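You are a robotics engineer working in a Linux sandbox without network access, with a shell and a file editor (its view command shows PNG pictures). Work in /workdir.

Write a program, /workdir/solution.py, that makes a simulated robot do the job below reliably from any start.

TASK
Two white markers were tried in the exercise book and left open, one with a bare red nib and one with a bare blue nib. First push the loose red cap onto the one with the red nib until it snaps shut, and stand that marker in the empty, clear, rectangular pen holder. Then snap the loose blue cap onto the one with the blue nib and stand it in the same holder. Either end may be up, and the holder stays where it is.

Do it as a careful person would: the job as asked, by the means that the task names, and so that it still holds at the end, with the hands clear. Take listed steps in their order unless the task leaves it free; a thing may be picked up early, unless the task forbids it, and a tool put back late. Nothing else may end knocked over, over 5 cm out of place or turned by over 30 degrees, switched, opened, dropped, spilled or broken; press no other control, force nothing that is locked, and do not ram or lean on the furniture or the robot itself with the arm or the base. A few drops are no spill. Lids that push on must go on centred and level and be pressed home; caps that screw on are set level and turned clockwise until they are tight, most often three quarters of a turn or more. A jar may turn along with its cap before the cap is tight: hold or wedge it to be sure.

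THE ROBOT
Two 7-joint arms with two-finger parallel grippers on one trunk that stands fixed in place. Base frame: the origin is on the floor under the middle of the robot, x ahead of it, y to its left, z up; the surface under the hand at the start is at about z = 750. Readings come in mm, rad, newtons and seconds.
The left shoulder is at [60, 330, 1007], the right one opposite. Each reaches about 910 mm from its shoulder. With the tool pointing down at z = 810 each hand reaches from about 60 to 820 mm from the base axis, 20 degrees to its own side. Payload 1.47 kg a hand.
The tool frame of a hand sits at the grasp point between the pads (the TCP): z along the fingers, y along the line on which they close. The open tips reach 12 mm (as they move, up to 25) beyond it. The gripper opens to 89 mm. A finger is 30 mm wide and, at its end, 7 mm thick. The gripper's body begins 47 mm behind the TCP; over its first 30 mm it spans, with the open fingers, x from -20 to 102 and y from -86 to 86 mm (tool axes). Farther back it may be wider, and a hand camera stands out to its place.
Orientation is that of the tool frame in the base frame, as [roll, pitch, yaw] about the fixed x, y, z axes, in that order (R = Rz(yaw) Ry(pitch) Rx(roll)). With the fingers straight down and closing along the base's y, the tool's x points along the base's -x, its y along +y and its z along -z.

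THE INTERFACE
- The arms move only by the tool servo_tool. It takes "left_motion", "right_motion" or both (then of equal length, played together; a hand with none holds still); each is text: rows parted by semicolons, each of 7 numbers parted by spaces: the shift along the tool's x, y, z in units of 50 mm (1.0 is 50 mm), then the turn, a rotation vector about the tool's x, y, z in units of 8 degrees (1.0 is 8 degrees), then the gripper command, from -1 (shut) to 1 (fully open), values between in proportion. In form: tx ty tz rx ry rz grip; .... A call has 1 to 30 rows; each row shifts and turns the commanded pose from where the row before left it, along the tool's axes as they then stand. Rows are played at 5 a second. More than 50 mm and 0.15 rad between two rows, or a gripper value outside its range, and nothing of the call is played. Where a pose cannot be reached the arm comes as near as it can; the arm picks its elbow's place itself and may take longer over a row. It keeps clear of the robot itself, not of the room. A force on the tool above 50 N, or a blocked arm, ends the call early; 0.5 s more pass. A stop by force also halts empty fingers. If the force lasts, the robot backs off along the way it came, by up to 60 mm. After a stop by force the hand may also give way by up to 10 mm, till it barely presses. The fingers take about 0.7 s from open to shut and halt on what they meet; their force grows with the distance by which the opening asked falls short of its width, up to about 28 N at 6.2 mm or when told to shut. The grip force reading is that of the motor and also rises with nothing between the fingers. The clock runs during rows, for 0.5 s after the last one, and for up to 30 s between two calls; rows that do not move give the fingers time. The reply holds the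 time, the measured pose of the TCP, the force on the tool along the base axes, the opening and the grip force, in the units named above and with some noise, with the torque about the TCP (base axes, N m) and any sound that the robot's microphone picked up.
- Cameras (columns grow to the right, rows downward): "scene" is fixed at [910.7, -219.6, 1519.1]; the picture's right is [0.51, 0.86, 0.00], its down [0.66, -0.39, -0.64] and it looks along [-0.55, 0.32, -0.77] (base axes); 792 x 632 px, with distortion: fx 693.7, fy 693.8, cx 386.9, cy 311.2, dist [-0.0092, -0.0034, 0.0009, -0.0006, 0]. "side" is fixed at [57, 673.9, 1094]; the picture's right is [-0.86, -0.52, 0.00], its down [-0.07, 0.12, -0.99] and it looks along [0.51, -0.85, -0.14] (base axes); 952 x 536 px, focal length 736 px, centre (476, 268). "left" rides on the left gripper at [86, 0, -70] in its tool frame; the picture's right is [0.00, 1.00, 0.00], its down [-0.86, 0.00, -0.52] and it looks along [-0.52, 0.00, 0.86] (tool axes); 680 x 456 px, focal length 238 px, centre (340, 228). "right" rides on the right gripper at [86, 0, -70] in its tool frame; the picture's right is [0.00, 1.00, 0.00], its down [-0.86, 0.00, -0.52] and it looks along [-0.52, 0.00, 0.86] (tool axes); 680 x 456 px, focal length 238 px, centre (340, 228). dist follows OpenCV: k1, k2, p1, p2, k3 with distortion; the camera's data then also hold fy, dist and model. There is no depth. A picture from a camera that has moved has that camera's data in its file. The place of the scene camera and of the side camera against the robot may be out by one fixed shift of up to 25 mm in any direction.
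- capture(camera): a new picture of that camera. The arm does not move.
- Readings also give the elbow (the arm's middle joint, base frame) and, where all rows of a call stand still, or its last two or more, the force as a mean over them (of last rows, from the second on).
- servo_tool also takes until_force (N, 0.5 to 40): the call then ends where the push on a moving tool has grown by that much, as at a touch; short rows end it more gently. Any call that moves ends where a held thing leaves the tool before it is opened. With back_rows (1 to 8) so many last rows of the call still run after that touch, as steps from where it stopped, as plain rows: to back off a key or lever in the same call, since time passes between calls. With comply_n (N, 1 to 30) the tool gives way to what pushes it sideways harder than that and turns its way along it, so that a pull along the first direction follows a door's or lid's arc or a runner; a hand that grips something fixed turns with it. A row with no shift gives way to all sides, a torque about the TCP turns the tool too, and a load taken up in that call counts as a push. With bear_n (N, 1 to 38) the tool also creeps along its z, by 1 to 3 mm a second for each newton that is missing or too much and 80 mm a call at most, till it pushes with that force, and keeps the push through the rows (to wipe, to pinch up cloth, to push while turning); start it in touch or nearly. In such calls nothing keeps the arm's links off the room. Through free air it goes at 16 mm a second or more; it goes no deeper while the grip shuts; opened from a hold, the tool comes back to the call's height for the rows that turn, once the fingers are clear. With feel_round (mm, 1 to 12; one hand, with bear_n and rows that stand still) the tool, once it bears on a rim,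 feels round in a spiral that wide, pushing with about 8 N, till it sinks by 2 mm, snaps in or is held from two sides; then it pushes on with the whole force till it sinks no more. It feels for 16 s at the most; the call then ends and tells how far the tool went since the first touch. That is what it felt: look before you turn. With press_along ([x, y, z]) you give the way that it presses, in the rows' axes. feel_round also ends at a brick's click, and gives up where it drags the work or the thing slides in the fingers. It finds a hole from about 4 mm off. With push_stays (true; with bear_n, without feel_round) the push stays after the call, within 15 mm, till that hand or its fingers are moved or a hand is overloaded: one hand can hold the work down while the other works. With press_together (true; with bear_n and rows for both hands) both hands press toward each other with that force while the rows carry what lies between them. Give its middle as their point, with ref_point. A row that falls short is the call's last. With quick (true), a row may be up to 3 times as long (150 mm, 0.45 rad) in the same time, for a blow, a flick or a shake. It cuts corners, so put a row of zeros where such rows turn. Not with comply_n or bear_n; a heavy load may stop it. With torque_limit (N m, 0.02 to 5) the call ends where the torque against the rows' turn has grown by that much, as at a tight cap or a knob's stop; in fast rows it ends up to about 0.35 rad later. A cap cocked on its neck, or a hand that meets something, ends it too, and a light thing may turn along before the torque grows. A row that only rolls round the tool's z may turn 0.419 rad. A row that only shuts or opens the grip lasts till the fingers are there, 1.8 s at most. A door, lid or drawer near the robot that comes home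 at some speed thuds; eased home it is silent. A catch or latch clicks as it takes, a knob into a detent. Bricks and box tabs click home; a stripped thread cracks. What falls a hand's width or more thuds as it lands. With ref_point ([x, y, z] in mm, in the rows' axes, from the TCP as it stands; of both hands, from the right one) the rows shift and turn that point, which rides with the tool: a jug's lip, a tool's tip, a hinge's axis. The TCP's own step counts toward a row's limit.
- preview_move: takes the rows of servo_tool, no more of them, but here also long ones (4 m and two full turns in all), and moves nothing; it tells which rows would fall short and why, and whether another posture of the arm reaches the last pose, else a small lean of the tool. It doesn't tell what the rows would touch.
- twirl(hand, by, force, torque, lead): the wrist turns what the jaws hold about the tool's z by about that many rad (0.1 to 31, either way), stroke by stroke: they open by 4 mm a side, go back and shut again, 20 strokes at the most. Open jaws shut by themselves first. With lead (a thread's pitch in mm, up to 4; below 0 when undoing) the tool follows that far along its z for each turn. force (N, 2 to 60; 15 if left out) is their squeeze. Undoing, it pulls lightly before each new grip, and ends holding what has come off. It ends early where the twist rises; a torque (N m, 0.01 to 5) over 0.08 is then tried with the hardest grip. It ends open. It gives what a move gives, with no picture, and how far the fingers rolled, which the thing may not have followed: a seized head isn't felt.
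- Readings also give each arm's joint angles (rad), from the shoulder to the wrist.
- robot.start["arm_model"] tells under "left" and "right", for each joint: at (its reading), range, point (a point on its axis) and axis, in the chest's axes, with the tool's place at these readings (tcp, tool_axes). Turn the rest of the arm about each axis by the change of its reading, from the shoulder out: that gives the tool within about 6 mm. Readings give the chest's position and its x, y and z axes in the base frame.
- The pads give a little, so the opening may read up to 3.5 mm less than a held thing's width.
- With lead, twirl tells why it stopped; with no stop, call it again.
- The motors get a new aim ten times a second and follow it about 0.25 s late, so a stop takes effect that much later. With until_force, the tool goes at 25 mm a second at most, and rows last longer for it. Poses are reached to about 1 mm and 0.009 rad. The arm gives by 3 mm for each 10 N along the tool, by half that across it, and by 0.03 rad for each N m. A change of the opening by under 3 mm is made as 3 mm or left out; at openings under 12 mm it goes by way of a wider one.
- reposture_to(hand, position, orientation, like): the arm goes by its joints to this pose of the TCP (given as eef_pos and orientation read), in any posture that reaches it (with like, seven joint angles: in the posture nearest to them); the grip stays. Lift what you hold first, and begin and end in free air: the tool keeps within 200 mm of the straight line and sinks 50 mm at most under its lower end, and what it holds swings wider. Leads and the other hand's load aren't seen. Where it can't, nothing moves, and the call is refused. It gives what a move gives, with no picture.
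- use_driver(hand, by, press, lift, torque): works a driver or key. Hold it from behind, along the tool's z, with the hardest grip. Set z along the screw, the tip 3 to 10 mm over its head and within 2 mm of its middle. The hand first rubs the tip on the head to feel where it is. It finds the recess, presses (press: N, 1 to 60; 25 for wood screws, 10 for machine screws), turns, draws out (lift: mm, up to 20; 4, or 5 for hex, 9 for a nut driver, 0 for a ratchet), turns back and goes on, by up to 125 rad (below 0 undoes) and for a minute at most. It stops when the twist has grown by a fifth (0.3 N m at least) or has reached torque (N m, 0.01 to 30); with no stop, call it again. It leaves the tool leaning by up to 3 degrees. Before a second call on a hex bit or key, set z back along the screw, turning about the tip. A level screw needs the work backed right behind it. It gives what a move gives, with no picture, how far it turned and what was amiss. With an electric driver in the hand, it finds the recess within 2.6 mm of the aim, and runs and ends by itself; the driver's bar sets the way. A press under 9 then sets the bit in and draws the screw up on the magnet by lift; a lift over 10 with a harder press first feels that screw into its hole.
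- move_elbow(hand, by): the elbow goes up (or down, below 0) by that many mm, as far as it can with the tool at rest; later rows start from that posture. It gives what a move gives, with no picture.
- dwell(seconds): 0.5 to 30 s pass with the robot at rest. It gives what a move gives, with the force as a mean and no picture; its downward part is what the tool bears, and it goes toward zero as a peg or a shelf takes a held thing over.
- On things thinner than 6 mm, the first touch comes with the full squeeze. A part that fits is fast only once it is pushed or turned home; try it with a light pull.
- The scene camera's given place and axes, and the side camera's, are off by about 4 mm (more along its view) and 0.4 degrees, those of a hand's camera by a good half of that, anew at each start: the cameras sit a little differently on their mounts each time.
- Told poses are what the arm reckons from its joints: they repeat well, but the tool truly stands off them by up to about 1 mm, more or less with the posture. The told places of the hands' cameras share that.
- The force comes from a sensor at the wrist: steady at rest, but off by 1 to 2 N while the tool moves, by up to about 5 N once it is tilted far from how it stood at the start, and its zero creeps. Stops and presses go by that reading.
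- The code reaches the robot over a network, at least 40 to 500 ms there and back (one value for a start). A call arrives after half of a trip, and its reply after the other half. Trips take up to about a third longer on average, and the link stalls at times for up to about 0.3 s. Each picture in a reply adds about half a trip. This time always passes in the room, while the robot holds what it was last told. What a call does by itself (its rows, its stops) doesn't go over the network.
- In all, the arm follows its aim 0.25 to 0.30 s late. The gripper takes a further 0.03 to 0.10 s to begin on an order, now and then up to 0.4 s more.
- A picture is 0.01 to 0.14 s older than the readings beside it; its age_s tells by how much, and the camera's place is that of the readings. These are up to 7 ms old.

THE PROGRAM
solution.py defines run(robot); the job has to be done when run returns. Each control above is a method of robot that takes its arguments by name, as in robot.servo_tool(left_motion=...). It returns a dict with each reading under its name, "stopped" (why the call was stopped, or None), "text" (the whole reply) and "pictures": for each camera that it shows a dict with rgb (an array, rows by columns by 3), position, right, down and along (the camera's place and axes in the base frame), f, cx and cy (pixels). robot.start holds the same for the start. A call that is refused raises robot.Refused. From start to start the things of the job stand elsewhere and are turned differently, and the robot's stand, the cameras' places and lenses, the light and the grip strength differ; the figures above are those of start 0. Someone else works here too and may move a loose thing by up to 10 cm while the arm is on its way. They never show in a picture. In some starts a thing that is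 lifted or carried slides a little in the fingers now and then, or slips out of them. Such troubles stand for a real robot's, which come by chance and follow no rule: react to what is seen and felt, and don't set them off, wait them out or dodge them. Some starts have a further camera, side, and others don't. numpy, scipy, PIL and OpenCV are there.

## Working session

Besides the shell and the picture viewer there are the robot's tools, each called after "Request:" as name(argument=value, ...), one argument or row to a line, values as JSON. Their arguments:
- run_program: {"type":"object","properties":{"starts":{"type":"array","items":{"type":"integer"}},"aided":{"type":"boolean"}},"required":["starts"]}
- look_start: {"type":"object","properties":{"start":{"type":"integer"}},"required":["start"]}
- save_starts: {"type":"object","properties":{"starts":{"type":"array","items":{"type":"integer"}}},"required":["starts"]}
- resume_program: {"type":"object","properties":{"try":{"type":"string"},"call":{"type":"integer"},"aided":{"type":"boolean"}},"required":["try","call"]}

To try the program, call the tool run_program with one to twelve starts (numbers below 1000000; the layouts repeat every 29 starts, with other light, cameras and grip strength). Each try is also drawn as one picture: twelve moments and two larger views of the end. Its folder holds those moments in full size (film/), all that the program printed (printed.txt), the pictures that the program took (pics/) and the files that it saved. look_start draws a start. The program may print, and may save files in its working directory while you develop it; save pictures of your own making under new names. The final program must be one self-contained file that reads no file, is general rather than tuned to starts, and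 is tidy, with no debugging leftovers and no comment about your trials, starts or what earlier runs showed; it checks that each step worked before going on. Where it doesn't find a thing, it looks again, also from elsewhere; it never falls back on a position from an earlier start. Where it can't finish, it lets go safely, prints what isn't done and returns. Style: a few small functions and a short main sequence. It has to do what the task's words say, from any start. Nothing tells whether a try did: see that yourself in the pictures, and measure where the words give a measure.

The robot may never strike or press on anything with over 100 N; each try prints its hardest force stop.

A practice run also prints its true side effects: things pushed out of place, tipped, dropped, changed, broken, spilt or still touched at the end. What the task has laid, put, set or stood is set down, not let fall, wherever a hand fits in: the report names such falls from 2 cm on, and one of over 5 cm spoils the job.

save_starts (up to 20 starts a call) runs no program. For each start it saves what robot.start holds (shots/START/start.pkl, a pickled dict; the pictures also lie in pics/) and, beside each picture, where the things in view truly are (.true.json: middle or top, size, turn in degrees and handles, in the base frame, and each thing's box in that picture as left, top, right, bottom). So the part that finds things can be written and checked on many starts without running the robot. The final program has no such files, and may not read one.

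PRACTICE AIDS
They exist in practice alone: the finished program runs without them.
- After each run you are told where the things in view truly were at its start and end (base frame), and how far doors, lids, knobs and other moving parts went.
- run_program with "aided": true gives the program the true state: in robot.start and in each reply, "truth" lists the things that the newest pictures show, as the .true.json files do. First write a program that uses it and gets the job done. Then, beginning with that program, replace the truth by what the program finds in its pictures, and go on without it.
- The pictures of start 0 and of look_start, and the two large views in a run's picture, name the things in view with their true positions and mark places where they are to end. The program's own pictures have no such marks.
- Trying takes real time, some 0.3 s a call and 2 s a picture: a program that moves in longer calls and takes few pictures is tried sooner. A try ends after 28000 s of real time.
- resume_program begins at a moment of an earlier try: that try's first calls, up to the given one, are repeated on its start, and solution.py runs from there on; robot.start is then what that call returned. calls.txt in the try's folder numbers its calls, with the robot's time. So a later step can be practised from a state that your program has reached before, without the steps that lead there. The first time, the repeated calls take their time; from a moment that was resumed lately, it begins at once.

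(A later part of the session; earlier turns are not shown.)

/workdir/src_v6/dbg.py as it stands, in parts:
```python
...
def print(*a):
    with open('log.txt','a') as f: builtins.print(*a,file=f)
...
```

Request:
run_program(
  starts=[137,138,139,140,141,142,143,144,145,146,147,148],
)

```text
start 137: the program ran to its end; ended at 441 s after 271 calls; force stops 0; side effects: none; picture: runs/042_start137/film.png
truly, at the start (base frame, mm): red whiteboard marker middle [520.0, -191.0, 758.0], turned 117.0 degrees; pen holder middle [558.0, -26.0, 801.0], turned 45.0 degrees; blue big-tank marker middle [433.0, -120.0, 759.0], turned 86.0 degrees; blue big-tank marker cap middle [430.0, 119.0, 769.0], turned -90.0 degrees; red whiteboard marker cap middle [550.0, 150.0, 768.0], turned -90.0 degrees; scale tare key middle [673.0, 285.0, 766.0], slid to -0.0 (shut 0.0, open 2.0)
truly, at the end (base frame, mm): red whiteboard marker middle [588.0, -16.0, 824.0], turned -93.0 degrees; pen holder middle [559.0, -26.0, 801.0], turned 44.0 degrees; blue big-tank marker middle [536.0, -36.0, 814.0], turned -99.0 degrees; scale tare key middle [673.0, 285.0, 766.0], slid to -0.0 (shut 0.0, open 2.0); scale power key middle [688.0, 396.0, 766.0], slid to -0.0 (shut 0.0, open 2.0); blue big-tank marker cap middle [528.0, -32.0, 865.0], turned -136.0 degrees; desk scale middle [756.0, 329.0, 759.0], turned -98.0 degrees; charging pad middle [650.0, -535.0, 754.0], turned -90.0 degrees; red whiteboard marker cap middle [599.0, -17.0, 886.0], turned -116.0 degrees; exercise book's right page middle [757.0, -90.0, 754.0], its own corners [[644.0, -35.0, 752.0], [661.0, -171.0, 754.0], [870.0, -145.0, 753.0], [852.0, -8.0, 752.0]], 100% lying open;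 charging pad lead middle [750.0, -579.0, 752.0]; exercise book middle [757.0, -91.0, 752.0], turned -83.0 degrees; exercise book's left page middle [739.0, 49.0, 754.0], its own corners [[627.0, 104.0, 753.0], [644.0, -33.0, 752.0], [852.0, -6.0, 752.0], [835.0, 130.0, 756.0]], 100% lying open; game controller middle [862.0, -287.0, 768.0], turned -90.0 degrees; exercise book cover middle [740.0, 47.0, 752.0], turned to 0.0 degrees (shut 180.0, open 0.0); small whiteboard middle [700.0, 660.0, 753.0], turned -87.0 degrees
truly, parts that move: scale tare key slides from 0 (shut) to 2 (open) mm: -0 at the start, -0 to -0 on the way, -0 at the end; thumb stick turns from 0 (shut) to 20 (open) degrees: 0 at the start, 0 to 0 on the way, 0 at the end; scale power key slides from 0 (shut) to 2 (open) mm: -0 at the start, -0 to -0 on the way, -0 at the end; exercise book cover turns from 180 (shut) to 0 (open) degrees: 0 at the start, 0 to 0 on the way, 0 at the end

start 138: the program ran to its end; ended at 496 s after 265 calls; force stops 0; side effects: none; picture: runs/042_start138/film.png
truly, at the start (base frame, mm): red whiteboard marker middle [570.0, -141.0, 758.0], turned 117.0 degrees; pen holder middle [407.0, 37.0, 801.0], turned -64.0 degrees; blue big-tank marker middle [483.0, -70.0, 759.0], turned 86.0 degrees; blue big-tank marker cap middle [480.0, 169.0, 769.0], turned -90.0 degrees
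truly, at the end (base frame, mm): red whiteboard marker middle [430.0, 16.0, 824.0], turned -101.0 degrees; pen holder middle [408.0, 36.0, 801.0], turned -64.0 degrees; blue big-tank marker middle [388.0, 56.0, 814.0], turned -100.0 degrees; charging pad middle [700.0, -485.0, 754.0], turned -90.0 degrees; blue big-tank marker cap middle [379.0, 57.0, 865.0], turned -139.0 degrees; desk scale middle [806.0, 379.0, 759.0], turned -98.0 degrees; red whiteboard marker cap middle [444.0, 15.0, 886.0], turned -129.0 degrees; charging pad lead middle [800.0, -529.0, 752.0]; exercise book's left page middle [789.0, 99.0, 754.0], its own corners [[677.0, 154.0, 753.0], [694.0, 17.0, 752.0], [902.0, 44.0, 752.0], [885.0, 180.0, 756.0]], 100% lying open; exercise book cover middle [790.0, 97.0, 752.0], turned to 0.0 degrees (shut 180.0, open 0.0); game controller middle [912.0, -237.0, 768.0], turned -90.0 degrees; exercise book's right page middle [807.0, -40.0, 754.0], its own corners [[694.0, 15.0, 752.0], [711.0, -121.0, 754.0], [920.0, -95.0, 753.0], [902.0, 42.0, 752.0]], 100% lying open; exercise book middle [807.0, -41.0, 752.0], turned -83.0 degrees
truly, parts that move: right desk drawer slides from 0 (shut) to 320 (open) mm: 0 at the start, 0 to 0 on the way, 0 at the end; scale tare key slides from 0 (shut) to 2 (open) mm: -0 at the start, -0 to -0 on the way, -0 at the end; scale power key slides from 0 (shut) to 2 (open) mm: -0 at the start, -0 to -0 on the way, -0 at the end; left desk drawer slides from 0 (shut) to 320 (open) mm: 0 at the start, 0 to 0 on the way, 0 at the end; exercise book cover turns from 180 (shut) to 0 (open) degrees: 0 at the start, 0 to 0 on the way, 0 at the end; controller pairing button slides from 0 (shut) to 2 (open) mm: -0 at the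 start, -0 to -0 on the way, -0 at the end; thumb stick turns from 0 (shut) to 20 (open) degrees: 0 at the start, 0 to 0 on the way, 0 at the end

start 139: the program ran to its end; ended at 472 s after 266 calls; force stops 0; side effects: none; picture: runs/042_start139/film.png
truly, at the start (base frame, mm): red whiteboard marker middle [620.0, -141.0, 758.0], turned 117.0 degrees; pen holder middle [672.0, 41.0, 801.0], turned 138.0 degrees; blue big-tank marker middle [533.0, -70.0, 759.0], turned 86.0 degrees; blue big-tank marker cap middle [530.0, 169.0, 769.0], turned -90.0 degrees; red whiteboard marker cap middle [650.0, 200.0, 768.0], turned -90.0 degrees
truly, at the end (base frame, mm): red whiteboard marker middle [698.0, 30.0, 823.0], turned -84.0 degrees; pen holder middle [670.0, 42.0, 801.0], turned 137.0 degrees; blue big-tank marker middle [646.0, 52.0, 814.0], turned -84.0 degrees; scale tare key middle [773.0, 335.0, 766.0], slid to -0.0 (shut 0.0, open 2.0); scale power key middle [788.0, 446.0, 766.0], slid to -0.0 (shut 0.0, open 2.0); blue big-tank marker cap middle [636.0, 51.0, 865.0], turned -118.0 degrees; charging pad middle [750.0, -485.0, 754.0], turned -90.0 degrees; red whiteboard marker cap middle [713.0, 35.0, 885.0], turned -108.0 degrees; desk scale middle [856.0, 380.0, 759.0], turned -98.0 degrees; charging pad lead middle [851.0, -528.0, 752.0]; exercise book's left page middle [839.0, 99.0, 754.0], its own corners [[727.0, 154.0, 753.0], [744.0, 17.0, 752.0], [952.0, 44.0, 752.0], [935.0, 180.0, 756.0]], 100% lying open; exercise book cover middle [840.0, 97.0, 752.0], turned to 0.0 degrees (shut 180.0, open 0.0); controller back button middle [978.0, -237.0, 786.0], slid to -0.0 (shut 0.0, open 2.0); game controller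 middle [962.0, -237.0, 768.0], turned -90.0 degrees; exercise book's right page middle [857.0, -40.0, 754.0], its own corners [[744.0, 16.0, 752.0], [761.0, -121.0, 754.0], [970.0, -95.0, 753.0], [952.0, 42.0, 752.0]], 100% lying open; exercise book middle [857.0, -41.0, 752.0], turned -83.0 degrees
truly, parts that move: right desk drawer slides from 0 (shut) to 320 (open) mm: 0 at the start, 0 to 0 on the way, 0 at the end; scale tare key slides from 0 (shut) to 2 (open) mm: -0 at the start, -0 to -0 on the way, -0 at the end; left desk drawer slides from 0 (shut) to 320 (open) mm: 0 at the start, 0 to 0 on the way, 0 at the end; exercise book cover turns from 180 (shut) to 0 (open) degrees: 0 at the start, 0 to 0 on the way, 0 at the end; scale power key slides from 0 (shut) to 2 (open) mm: -0 at the start, -0 to -0 on the way, -0 at the end; controller back button slides from 0 (shut) to 2 (open) mm: -0 at the start, -0 to -0 on the way, -0 at the end; thumb stick turns from 0 (shut) to 20 (open) degrees: 0 at the start, 0 to 0 on the way, 0 at the end; controller pairing button slides from 0 (shut) to 2 (open) mm: -0 at the start, -0 to -0 on the way, -0 at the end

start 140: the program ran to its end; ended at 964 s after 532 calls; force stops 0; side effects: none; picture: runs/042_start140/film.png
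truly, at the start (base frame, mm): red whiteboard marker middle [570.0, -191.0, 758.0], turned 117.0 degrees; pen holder middle [638.0, 1.0, 801.0], turned 76.0 degrees; blue big-tank marker middle [483.0, -120.0, 759.0], turned 86.0 degrees; blue big-tank marker cap middle [480.0, 119.0, 769.0], turned -90.0 degrees; red whiteboard marker cap middle [600.0, 150.0, 768.0], turned -90.0 degrees
truly, at the end (base frame, mm): red whiteboard marker middle [642.0, -27.0, 823.0], turned -89.0 degrees; pen holder middle [637.0, 1.0, 801.0], turned 78.0 degrees; blue big-tank marker middle [634.0, 28.0, 814.0], turned -89.0 degrees; scale tare key middle [723.0, 285.0, 766.0], slid to -0.0 (shut 0.0, open 2.0); scale power key middle [738.0, 396.0, 766.0], slid to -0.0 (shut 0.0, open 2.0); red whiteboard marker cap middle [653.0, -39.0, 885.0], turned -105.0 degrees; blue big-tank marker cap middle [628.0, 35.0, 865.0], turned -147.0 degrees; charging pad middle [700.0, -535.0, 754.0], turned -90.0 degrees; desk scale middle [806.0, 329.0, 759.0], turned -98.0 degrees; exercise book's right page middle [807.0, -90.0, 754.0], its own corners [[694.0, -35.0, 752.0], [711.0, -171.0, 754.0], [920.0, -145.0, 753.0], [902.0, -8.0, 752.0]], 100% lying open; exercise book middle [807.0, -91.0, 752.0], turned -83.0 degrees; charging pad lead middle [800.0, -579.0, 752.0]; exercise book's left page middle [789.0, 49.0, 754.0], its own corners [[677.0, 104.0, 753.0], [694.0, -33.0, 752.0], [902.0, -6.0, 752.0], [885.0, 130.0, 756.0]], 100% lying open; exercise book cover middle [790.0, 47.0, 752.0], turned to 0.0 degrees (shut 180.0, open 0.0); game controller middle [912.0, -287.0, 768.0], turned -90.0 degrees; small whiteboard middle [750.0, 660.0, 753.0], turned -87.0 degrees
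truly, parts that move: right desk drawer slides from 0 (shut) to 320 (open) mm: 0 at the start, 0 to 0 on the way, 0 at the end; scale tare key slides from 0 (shut) to 2 (open) mm: -0 at the start, -0 to -0 on the way, -0 at the end; scale power key slides from 0 (shut) to 2 (open) mm: -0 at the start, -0 to -0 on the way, -0 at the end; left desk drawer slides from 0 (shut) to 320 (open) mm: 0 at the start, 0 to 0 on the way, 0 at the end; exercise book cover turns from 180 (shut) to 0 (open) degrees: 0 at the start, 0 to 0 on the way, 0 at the end; thumb stick turns from 0 (shut) to 20 (open) degrees: 0 at the start, 0 to 0 on the way, 0 at the end; controller back button slides from 0 (shut) to 2 (open) mm: -0 at the start, -0 to -0 on the way, -0 at the end; controller pairing button slides from 0 (shut) to 2 (open) mm: -0 at the start, -0 to -0 on the way, -0 at the end
the red cap slipped out of the left hand
the red cap slipped out of the left hand
the red cap slipped out of the left hand
the blue cap slipped out of the left hand
the blue cap slipped out of the left hand

start 141: the program ran to its end; ended at 467 s after 268 calls; force stops 0; side effects: none; picture: runs/042_start141/film.png
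truly, at the start (base frame, mm): red whiteboard marker middle [570.0, -191.0, 758.0], turned 117.0 degrees; pen holder middle [452.0, 4.0, 801.0], turned -166.0 degrees; blue big-tank marker middle [483.0, -120.0, 759.0], turned 86.0 degrees; blue big-tank marker cap middle [480.0, 119.0, 769.0], turned -90.0 degrees; red whiteboard marker cap middle [600.0, 150.0, 768.0], turned -90.0 degrees; scale tare key middle [723.0, 285.0, 766.0], slid to -0.0 (shut 0.0, open 2.0)
truly, at the end (base frame, mm): red whiteboard marker middle [482.0, -1.0, 824.0], turned -97.0 degrees; pen holder middle [452.0, 4.0, 801.0], turned -166.0 degrees; blue big-tank marker middle [426.0, 7.0, 814.0], turned -102.0 degrees; scale tare key middle [723.0, 285.0, 766.0], slid to -0.0 (shut 0.0, open 2.0); charging pad middle [700.0, -535.0, 754.0], turned -90.0 degrees; red whiteboard marker cap middle [491.0, -10.0, 886.0], turned -127.0 degrees; desk scale middle [806.0, 329.0, 759.0], turned -98.0 degrees; blue big-tank marker cap middle [418.0, 13.0, 865.0], turned -104.0 degrees; exercise book's right page middle [807.0, -90.0, 754.0], its own corners [[694.0, -35.0, 752.0], [711.0, -171.0, 754.0], [920.0, -145.0, 753.0], [902.0, -8.0, 752.0]], 100% lying open; charging pad lead middle [800.0, -579.0, 752.0]; exercise book middle [807.0, -91.0, 752.0], turned -83.0 degrees; exercise book's left page middle [789.0, 49.0, 754.0], its own corners [[677.0, 104.0, 753.0], [694.0, -33.0, 752.0], [902.0, -6.0, 752.0], [885.0, 130.0, 756.0]], 100% lying open; exercise book cover middle [790.0, 47.0, 752.0], turned to 0.0 degrees (shut 180.0, open 0.0); game controller middle [912.0, -287.0, 768.0], turned -90.0 degrees
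truly, parts that move: scale tare key slides from 0 (shut) to 2 (open) mm: -0 at the start, -0 to -0 on the way, -0 at the end; scale power key slides from 0 (shut) to 2 (open) mm: -0 at the start, -0 to -0 on the way, -0 at the end; exercise book cover turns from 180 (shut) to 0 (open) degrees: 0 at the start, 0 to 0 on the way, 0 at the end

start 142: the program ran to its end; ended at 447 s after 276 calls; force stops 0; side effects: none; picture: runs/042_start142/film.png
truly, at the start (base frame, mm): red whiteboard marker middle [620.0, -241.0, 758.0], turned 117.0 degrees; pen holder middle [463.0, 28.0, 801.0], turned 95.0 degrees; blue big-tank marker middle [533.0, -170.0, 759.0], turned 86.0 degrees; blue big-tank marker cap middle [530.0, 69.0, 769.0], turned -90.0 degrees
truly, at the end (base frame, mm): red whiteboard marker middle [478.0, 1.0, 824.0], turned -98.0 degrees; pen holder middle [463.0, 28.0, 801.0], turned 95.0 degrees; blue big-tank marker middle [452.0, 53.0, 814.0], turned -95.0 degrees; scale power key middle [788.0, 346.0, 766.0], slid to -0.0 (shut 0.0, open 2.0); scale tare key middle [773.0, 235.0, 766.0], slid to -0.0 (shut 0.0, open 2.0); blue big-tank marker cap middle [444.0, 57.0, 865.0], turned -127.0 degrees; desk scale middle [856.0, 279.0, 759.0], turned -98.0 degrees; red whiteboard marker cap middle [489.0, -5.0, 886.0], turned -126.0 degrees; charging pad middle [750.0, -585.0, 754.0], turned -90.0 degrees; exercise book's right page middle [857.0, -140.0, 754.0], its own corners [[744.0, -85.0, 752.0], [761.0, -221.0, 754.0], [970.0, -195.0, 753.0], [952.0, -58.0, 752.0]], 100% lying open; exercise book middle [857.0, -141.0, 752.0], turned -83.0 degrees; small whiteboard middle [800.0, 610.0, 753.0], turned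 -87.0 degrees; game controller middle [962.0, -337.0, 768.0], turned -90.0 degrees; charging pad lead middle [850.0, -629.0, 752.0]
truly, parts that move: right desk drawer slides from 0 (shut) to 320 (open) mm: 0 at the start, 0 to 0 on the way, 0 at the end; scale power key slides from 0 (shut) to 2 (open) mm: -0 at the start, -0 to -0 on the way, -0 at the end; scale tare key slides from 0 (shut) to 2 (open) mm: -0 at the start, -0 to -0 on the way, -0 at the end; left desk drawer slides from 0 (shut) to 320 (open) mm: 0 at the start, 0 to 0 on the way, 0 at the end; exercise book cover turns from 180 (shut) to 0 (open) degrees: 0 at the start, 0 to 0 on the way, 0 at the end

start 143: the program ran to its end; ended at 463 s after 266 calls; force stops 0; side effects: none; picture: runs/042_start143/film.png
truly, at the start (base frame, mm): red whiteboard marker middle [520.0, -191.0, 758.0], turned 117.0 degrees; pen holder middle [372.0, 20.0, 801.0], turned -161.0 degrees; blue big-tank marker middle [433.0, -120.0, 759.0], turned 86.0 degrees; blue big-tank marker cap middle [430.0, 119.0, 769.0], turned -90.0 degrees; red whiteboard marker cap middle [550.0, 150.0, 768.0], turned -90.0 degrees
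truly, at the end (base frame, mm): red whiteboard marker middle [402.0, 18.0, 824.0], turned -104.0 degrees; pen holder middle [371.0, 20.0, 801.0], turned -160.0 degrees; blue big-tank marker middle [344.0, 21.0, 814.0], turned -107.0 degrees; scale tare key middle [673.0, 285.0, 766.0], slid to -0.0 (shut 0.0, open 2.0); scale power key middle [688.0, 396.0, 766.0], slid to -0.0 (shut 0.0, open 2.0); charging pad middle [650.0, -535.0, 754.0], turned -90.0 degrees; desk scale middle [756.0, 329.0, 759.0], turned -98.0 degrees; red whiteboard marker cap middle [412.0, 11.0, 886.0], turned -98.0 degrees; blue big-tank marker cap middle [336.0, 26.0, 865.0], turned -166.0 degrees; exercise book's right page middle [757.0, -90.0, 754.0], its own corners [[644.0, -35.0, 752.0], [661.0, -171.0, 754.0], [870.0, -145.0, 753.0], [852.0, -8.0, 752.0]], 100% lying open; exercise book middle [757.0, -91.0, 752.0], turned -83.0 degrees; charging pad lead middle [750.0, -579.0, 752.0]; game controller middle [862.0, -287.0, 768.0], turned -90.0 degrees; exercise book's left page middle [739.0, 49.0, 754.0], its own corners [[627.0, 104.0, 753.0], [644.0, -33.0, 752.0], [852.0, -6.0, 752.0], [835.0, 130.0, 756.0]], 100% lying open; exercise book cover middle [740.0, 47.0, 752.0], turned to 0.0 degrees (shut 180.0, open 0.0); small whiteboard middle [700.0, 660.0, 753.0], turned -87.0 degrees
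truly, parts that move: scale tare key slides from 0 (shut) to 2 (open) mm: -0 at the start, -0 to -0 on the way, -0 at the end; scale power key slides from 0 (shut) to 2 (open) mm: -0 at the start, -0 to -0 on the way, -0 at the end; exercise book cover turns from 180 (shut) to 0 (open) degrees: 0 at the start, 0 to 0 on the way, 0 at the end

start 144: the program ran to its end; ended at 467 s after 257 calls; force stops 0; side effects: none; picture: runs/042_start144/film.png
truly, at the start (base frame, mm): red whiteboard marker middle [570.0, -191.0, 758.0], turned 117.0 degrees; pen holder middle [422.0, 11.0, 801.0], turned -158.0 degrees; blue big-tank marker middle [483.0, -120.0, 759.0], turned 86.0 degrees; blue big-tank marker cap middle [480.0, 119.0, 769.0], turned -90.0 degrees; red whiteboard marker cap middle [600.0, 150.0, 768.0], turned -90.0 degrees
truly, at the end (base frame, mm): red whiteboard marker middle [453.0, 10.0, 824.0], turned -98.0 degrees; pen holder middle [422.0, 11.0, 801.0], turned -158.0 degrees; blue big-tank marker middle [395.0, 10.0, 814.0], turned -104.0 degrees; scale tare key middle [723.0, 285.0, 766.0], slid to -0.0 (shut 0.0, open 2.0); charging pad middle [700.0, -535.0, 754.0], turned -90.0 degrees; desk scale middle [806.0, 329.0, 759.0], turned -98.0 degrees; red whiteboard marker cap middle [463.0, 4.0, 886.0], turned -127.0 degrees; blue big-tank marker cap middle [387.0, 15.0, 865.0], turned -134.0 degrees; exercise book's right page middle [807.0, -90.0, 754.0], its own corners [[694.0, -35.0, 752.0], [711.0, -171.0, 754.0], [920.0, -145.0, 753.0], [902.0, -8.0, 752.0]], 100% lying open; charging pad lead middle [800.0, -579.0, 752.0]; exercise book middle [807.0, -91.0, 752.0], turned -83.0 degrees; controller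 back button middle [928.0, -287.0, 786.0], slid to -0.0 (shut 0.0, open 2.0); exercise book's left page middle [789.0, 49.0, 754.0], its own corners [[677.0, 104.0, 753.0], [694.0, -33.0, 752.0], [902.0, -6.0, 752.0], [885.0, 130.0, 756.0]], 100% lying open; exercise book cover middle [790.0, 47.0, 752.0], turned to 0.0 degrees (shut 180.0, open 0.0); game controller middle [912.0, -287.0, 768.0], turned -90.0 degrees; controller pairing button middle [940.0, -272.0, 786.0], slid to -0.0 (shut 0.0, open 2.0)
truly, parts that move: right desk drawer slides from 0 (shut) to 320 (open) mm: 0 at the start, 0 to 0 on the way, 0 at the end; controller back button slides from 0 (shut) to 2 (open) mm: -0 at the start, -0 to -0 on the way, -0 at the end; scale tare key slides from 0 (shut) to 2 (open) mm: -0 at the start, -0 to -0 on the way, -0 at the end; scale power key slides from 0 (shut) to 2 (open) mm: -0 at the start, -0 to -0 on the way, -0 at the end; left desk drawer slides from 0 (shut) to 320 (open) mm: 0 at the start, 0 to 0 on the way, 0 at the end; exercise book cover turns from 180 (shut) to 0 (open) degrees: 0 at the start, 0 to 0 on the way, 0 at the end; controller pairing button slides from 0 (shut) to 2 (open) mm: -0 at the start, -0 to -0 on the way, -0 at the end

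start 145: the program ran to its end; ended at 483 s after 262 calls; force stops 0; side effects: none; picture: runs/042_start145/film.png
truly, at the start (base frame, mm): red whiteboard marker middle [570.0, -141.0, 758.0], turned 117.0 degrees; pen holder middle [581.0, 85.0, 801.0], turned 178.0 degrees; blue big-tank marker middle [483.0, -70.0, 759.0], turned 86.0 degrees; blue big-tank marker cap middle [480.0, 169.0, 769.0], turned -90.0 degrees
truly, at the end (base frame, mm): red whiteboard marker middle [608.0, 72.0, 824.0], turned -85.0 degrees; pen holder middle [580.0, 86.0, 801.0], turned 177.0 degrees; blue big-tank marker middle [556.0, 97.0, 814.0], turned -86.0 degrees; blue big-tank marker cap middle [551.0, 105.0, 866.0], turned -123.0 degrees; scale tare key middle [723.0, 335.0, 766.0], slid to -0.0 (shut 0.0, open 2.0); red whiteboard marker cap middle [614.0, 61.0, 886.0], turned -108.0 degrees; scale power key middle [738.0, 446.0, 766.0], slid to -0.0 (shut 0.0, open 2.0); charging pad middle [700.0, -485.0, 754.0], turned -90.0 degrees; desk scale middle [806.0, 379.0, 759.0], turned -98.0 degrees; right desk drawer middle [579.0, -170.0, 652.0], slid to 0.0 (shut 0.0, open 320.0); charging pad lead middle [800.0, -529.0, 752.0]; exercise book's left page middle [789.0, 99.0, 754.0], its own corners [[677.0, 154.0, 753.0], [694.0, 17.0, 752.0], [902.0, 44.0, 752.0], [885.0, 180.0, 756.0]], 100% lying open; exercise book cover middle [790.0, 97.0, 752.0], turned to 0.0 degrees (shut 180.0, open 0.0); game controller middle [912.0, -237.0, 768.0], turned -90.0 degrees; exercise book's right page middle [807.0, -40.0, 754.0], its own corners [[694.0, 15.0, 752.0], [711.0, -121.0, 754.0], [920.0, -95.0, 753.0], [902.0, 42.0, 752.0]], 100%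 lying open; exercise book middle [807.0, -41.0, 752.0], turned -83.0 degrees
truly, parts that move: right desk drawer slides from 0 (shut) to 320 (open) mm: 0 at the start, 0 to 0 on the way, 0 at the end; scale tare key slides from 0 (shut) to 2 (open) mm: -0 at the start, -0 to -0 on the way, -0 at the end; scale power key slides from 0 (shut) to 2 (open) mm: -0 at the start, -0 to -0 on the way, -0 at the end; left desk drawer slides from 0 (shut) to 320 (open) mm: 0 at the start, 0 to 0 on the way, 0 at the end; exercise book cover turns from 180 (shut) to 0 (open) degrees: 0 at the start, 0 to 0 on the way, 0 at the end

start 146: the program ran to its end; ended at 468 s after 258 calls; force stops 0; side effects: none; picture: runs/042_start146/film.png
truly, at the start (base frame, mm): red whiteboard marker middle [520.0, -141.0, 758.0], turned 117.0 degrees; pen holder middle [568.0, 103.0, 801.0], turned 9.0 degrees; blue big-tank marker middle [433.0, -70.0, 759.0], turned 86.0 degrees; blue big-tank marker cap middle [430.0, 169.0, 769.0], turned -90.0 degrees
truly, at the end (base frame, mm): red whiteboard marker middle [598.0, 95.0, 824.0], turned -83.0 degrees; pen holder middle [568.0, 103.0, 801.0], turned 9.0 degrees; blue big-tank marker middle [541.0, 108.0, 814.0], turned -87.0 degrees; blue big-tank marker cap middle [535.0, 115.0, 866.0], turned -118.0 degrees; scale tare key middle [673.0, 335.0, 766.0], slid to -0.0 (shut 0.0, open 2.0); red whiteboard marker cap middle [607.0, 87.0, 886.0], turned 174.0 degrees; scale power key middle [688.0, 446.0, 766.0], slid to -0.0 (shut 0.0, open 2.0); charging pad middle [650.0, -485.0, 754.0], turned -90.0 degrees; desk scale middle [756.0, 379.0, 759.0], turned -98.0 degrees; charging pad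 lead middle [750.0, -529.0, 752.0]; exercise book's left page middle [739.0, 99.0, 754.0], its own corners [[627.0, 154.0, 753.0], [644.0, 17.0, 752.0], [852.0, 44.0, 752.0], [835.0, 180.0, 756.0]], 100% lying open; exercise book cover middle [740.0, 97.0, 752.0], turned to 0.0 degrees (shut 180.0, open 0.0); controller back button middle [878.0, -237.0, 786.0], slid to -0.0 (shut 0.0, open 2.0); game controller middle [862.0, -237.0, 768.0], turned -90.0 degrees; exercise book's right page middle [757.0, -40.0, 754.0], its own corners [[644.0, 15.0, 752.0], [661.0, -121.0, 754.0], [870.0, -95.0, 753.0], [852.0, 42.0, 752.0]], 100% lying open; controller pairing button middle [890.0, -222.0, 786.0], slid to -0.0 (shut 0.0, open 2.0)
truly, parts that move: controller back button slides from 0 (shut) to 2 (open) mm: -0 at the start, -0 to -0 on the way, -0 at the end; controller pairing button slides from 0 (shut) to 2 (open) mm: -0 at the start, -0 to -0 on the way, -0 at the end; scale tare key slides from 0 (shut) to 2 (open) mm: -0 at the start, -0 to -0 on the way, -0 at the end; scale power key slides from 0 (shut) to 2 (open) mm: -0 at the start, -0 to -0 on the way, -0 at the end; exercise book cover turns from 180 (shut) to 0 (open) degrees: 0 at the start, 0 to 0 on the way, 0 at the end

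start 147: the program ran to its end; ended at 445 s after 258 calls; force stops 0; side effects: none; picture: runs/042_start147/film.png
truly, at the start (base frame, mm): red whiteboard marker middle [570.0, -241.0, 758.0], turned 117.0 degrees; pen holder middle [503.0, -11.0, 801.0], turned -123.0 degrees; blue big-tank marker middle [483.0, -170.0, 759.0], turned 86.0 degrees; blue big-tank marker cap middle [480.0, 69.0, 769.0], turned -90.0 degrees; red whiteboard marker cap middle [600.0, 100.0, 768.0], turned -90.0 degrees
truly, at the end (base frame, mm): red whiteboard marker middle [498.0, -40.0, 824.0], turned -99.0 degrees; pen holder middle [503.0, -9.0, 801.0], turned -124.0 degrees; blue big-tank marker middle [511.0, 17.0, 814.0], turned -96.0 degrees; scale power key middle [738.0, 346.0, 766.0], slid to -0.0 (shut 0.0, open 2.0); scale tare key middle [723.0, 235.0, 766.0], slid to -0.0 (shut 0.0, open 2.0); red whiteboard marker cap middle [502.0, -52.0, 886.0], turned -137.0 degrees; blue big-tank marker cap middle [506.0, 26.0, 865.0], turned -96.0 degrees; desk scale middle [806.0, 279.0, 759.0], turned -98.0 degrees; charging pad middle [700.0, -585.0, 754.0], turned -90.0 degrees; exercise book's right page middle [807.0, -140.0, 754.0], its own corners [[694.0, -85.0, 752.0], [711.0, -221.0, 754.0], [920.0, -195.0, 753.0], [902.0, -58.0, 752.0]], 100% lying open; exercise book middle [807.0, -141.0, 752.0], turned -83.0 degrees; small whiteboard middle [750.0, 610.0, 753.0], turned -87.0 degrees; game controller middle [912.0, -337.0, 768.0], turned -90.0 degrees; charging pad lead middle [800.0, -629.0, 752.0]
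truly, parts that move: right desk drawer slides from 0 (shut) to 320 (open) mm: 0 at the start, 0 to 0 on the way, 0 at the end; scale power key slides from 0 (shut) to 2 (open) mm: -0 at the start, -0 to -0 on the way, -0 at the end; scale tare key slides from 0 (shut) to 2 (open) mm: -0 at the start, -0 to -0 on the way, -0 at the end; left desk drawer slides from 0 (shut) to 320 (open) mm: 0 at the start, 0 to 0 on the way, 0 at the end; exercise book cover turns from 180 (shut) to 0 (open) degrees: 0 at the start, 0 to 0 on the way, 0 at the end

start 148: the program ran to its end; ended at 493 s after 240 calls; force stops 0; side effects: none; picture: runs/042_start148/film.png
truly, at the start (base frame, mm): red whiteboard marker middle [620.0, -191.0, 758.0], turned 117.0 degrees; pen holder middle [657.0, 85.0, 801.0], turned 90.0 degrees; blue big-tank marker middle [533.0, -120.0, 759.0], turned 86.0 degrees; blue big-tank marker cap middle [530.0, 119.0, 769.0], turned -90.0 degrees; red whiteboard marker cap middle [650.0, 150.0, 768.0], turned -90.0 degrees
truly, at the end (base frame, mm): red whiteboard marker middle [669.0, 61.0, 824.0], turned -87.0 degrees; pen holder middle [656.0, 89.0, 801.0], turned 90.0 degrees; blue big-tank marker middle [647.0, 115.0, 814.0], turned -81.0 degrees; blue big-tank marker cap middle [639.0, 119.0, 866.0], turned -140.0 degrees; scale tare key middle [773.0, 285.0, 766.0], slid to -0.0 (shut 0.0, open 2.0); scale power key middle [788.0, 396.0, 766.0], slid to -0.0 (shut 0.0, open 2.0); red whiteboard marker cap middle [677.0, 53.0, 886.0], turned -30.0 degrees; charging pad middle [750.0, -535.0, 754.0], turned -90.0 degrees; desk scale middle [856.0, 329.0, 759.0], turned -98.0 degrees; exercise book's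 right page middle [857.0, -90.0, 754.0], its own corners [[744.0, -35.0, 752.0], [761.0, -171.0, 754.0], [970.0, -145.0, 753.0], [952.0, -8.0, 752.0]], 100% lying open; charging pad lead middle [850.0, -579.0, 752.0]; exercise book middle [857.0, -91.0, 752.0], turned -83.0 degrees; controller back button middle [978.0, -287.0, 786.0], slid to -0.0 (shut 0.0, open 2.0); game controller middle [962.0, -287.0, 768.0], turned -90.0 degrees; exercise book's left page middle [839.0, 49.0, 754.0], its own corners [[727.0, 104.0, 753.0], [744.0, -33.0, 752.0], [952.0, -6.0, 752.0], [935.0, 130.0, 756.0]], 100% lying open; exercise book cover middle [840.0, 47.0, 752.0], turned to 0.0 degrees (shut 180.0, open 0.0)
truly, parts that move: right desk drawer slides from 0 (shut) to 320 (open) mm: 0 at the start, 0 to 0 on the way, 0 at the end; scale tare key slides from 0 (shut) to 2 (open) mm: -0 at the start, -0 to -0 on the way, -0 at the end; scale power key slides from 0 (shut) to 2 (open) mm: -0 at the start, -0 to -0 on the way, -0 at the end; left desk drawer slides from 0 (shut) to 320 (open) mm: 0 at the start, 0 to 0 on the way, 0 at the end; exercise book cover turns from 180 (shut) to 0 (open) degrees: 0 at the start, 0 to 0 on the way, 0 at the end; controller back button slides from 0 (shut) to 2 (open) mm: -0 at the start, -0 to -0 on the way, -0 at the end
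```

```bash
cd /workdir && python3 - <<'EOF'
import numpy as np,cv2
E={137:((588,-16,824),(599,-17,886),(536,-36,814),(528,-32,865)),138:((430,16,824),(444,15,886),(388,56,814),(379,57,865)),
139:((698,30,823),(713,35,885),(646,52,814),(636,51,865)),140:((642,-27,823),(653,-39,885),(634,28,814),(628,35,865)),
141:((482,-1,824),(491,-10,886),(426,7,814),(418,13,865)),142:((478,1,824),(489,-5,886),(452,53,814),(444,57,865)),
143:((402,18,824),(412,11,886),(344,21,814),(336,26,865)),144:((453,10,824),(463,4,886),(395,10,814),(387,15,865)),
145:((608,72,824),(614,61,886),(556,97,814),(551,105,866)),146:((598,95,824),(607,87,886),(541,108,814),(535,115,866)),
147:((498,-40,824),(502,-52,886),(511,17,814),(506,26,865)),148:((669,61,824),(677,53,886),(647,115,814),(639,119,866))}
for s,(a,b,c,d) in E.items(): print(s,'red %.1f (seated 64.5)'%np.linalg.norm(np.subtract(a,b)),'blue %.1f (seated 53.5)'%np.linalg.norm(np.subtract(c,d)))
T=[]
for s in E:
    im=cv2.imread(f'runs/042_start{s}/film.png')[400:600,960:1280].copy(); cv2.putText(im,str(s),(2,190),0,0.5,(0,255,255),1); T.append(im)
cv2.imwrite('ends042.png',np.vstack([np.hstack(T[i:i+4]) for i in (0,4,8)]))
EOF
cmp solution.py final_v3.py && echo final; cat runs/042_*/printed.txt | sort | uniq -c
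```

```text
137 red 63.0 (seated 64.5) blue 51.8 (seated 53.5)
138 red 63.6 (seated 64.5) blue 51.8 (seated 53.5)
139 red 64.0 (seated 64.5) blue 52.0 (seated 53.5)
140 red 64.1 (seated 64.5) blue 51.8 (seated 53.5)
141 red 63.3 (seated 64.5) blue 52.0 (seated 53.5)
142 red 63.3 (seated 64.5) blue 51.8 (seated 53.5)
143 red 63.2 (seated 64.5) blue 51.9 (seated 53.5)
144 red 63.1 (seated 64.5) blue 51.9 (seated 53.5)
145 red 63.3 (seated 64.5) blue 52.8 (seated 53.5)
146 red 63.2 (seated 64.5) blue 52.8 (seated 53.5)
147 red 63.3 (seated 64.5) blue 52.0 (seated 53.5)
148 red 63.0 (seated 64.5) blue 52.8 (seated 53.5)
final
      2 the blue cap slipped out of the left hand
      3 the red cap slipped out of the left hand
```

View /workdir/ends042.png

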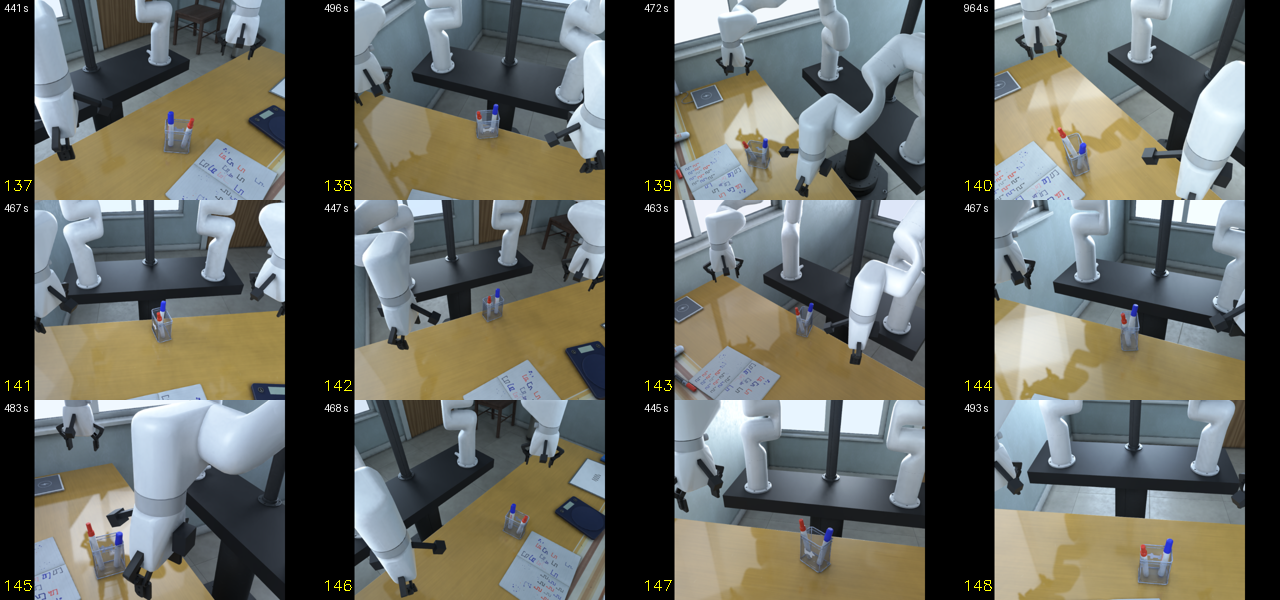

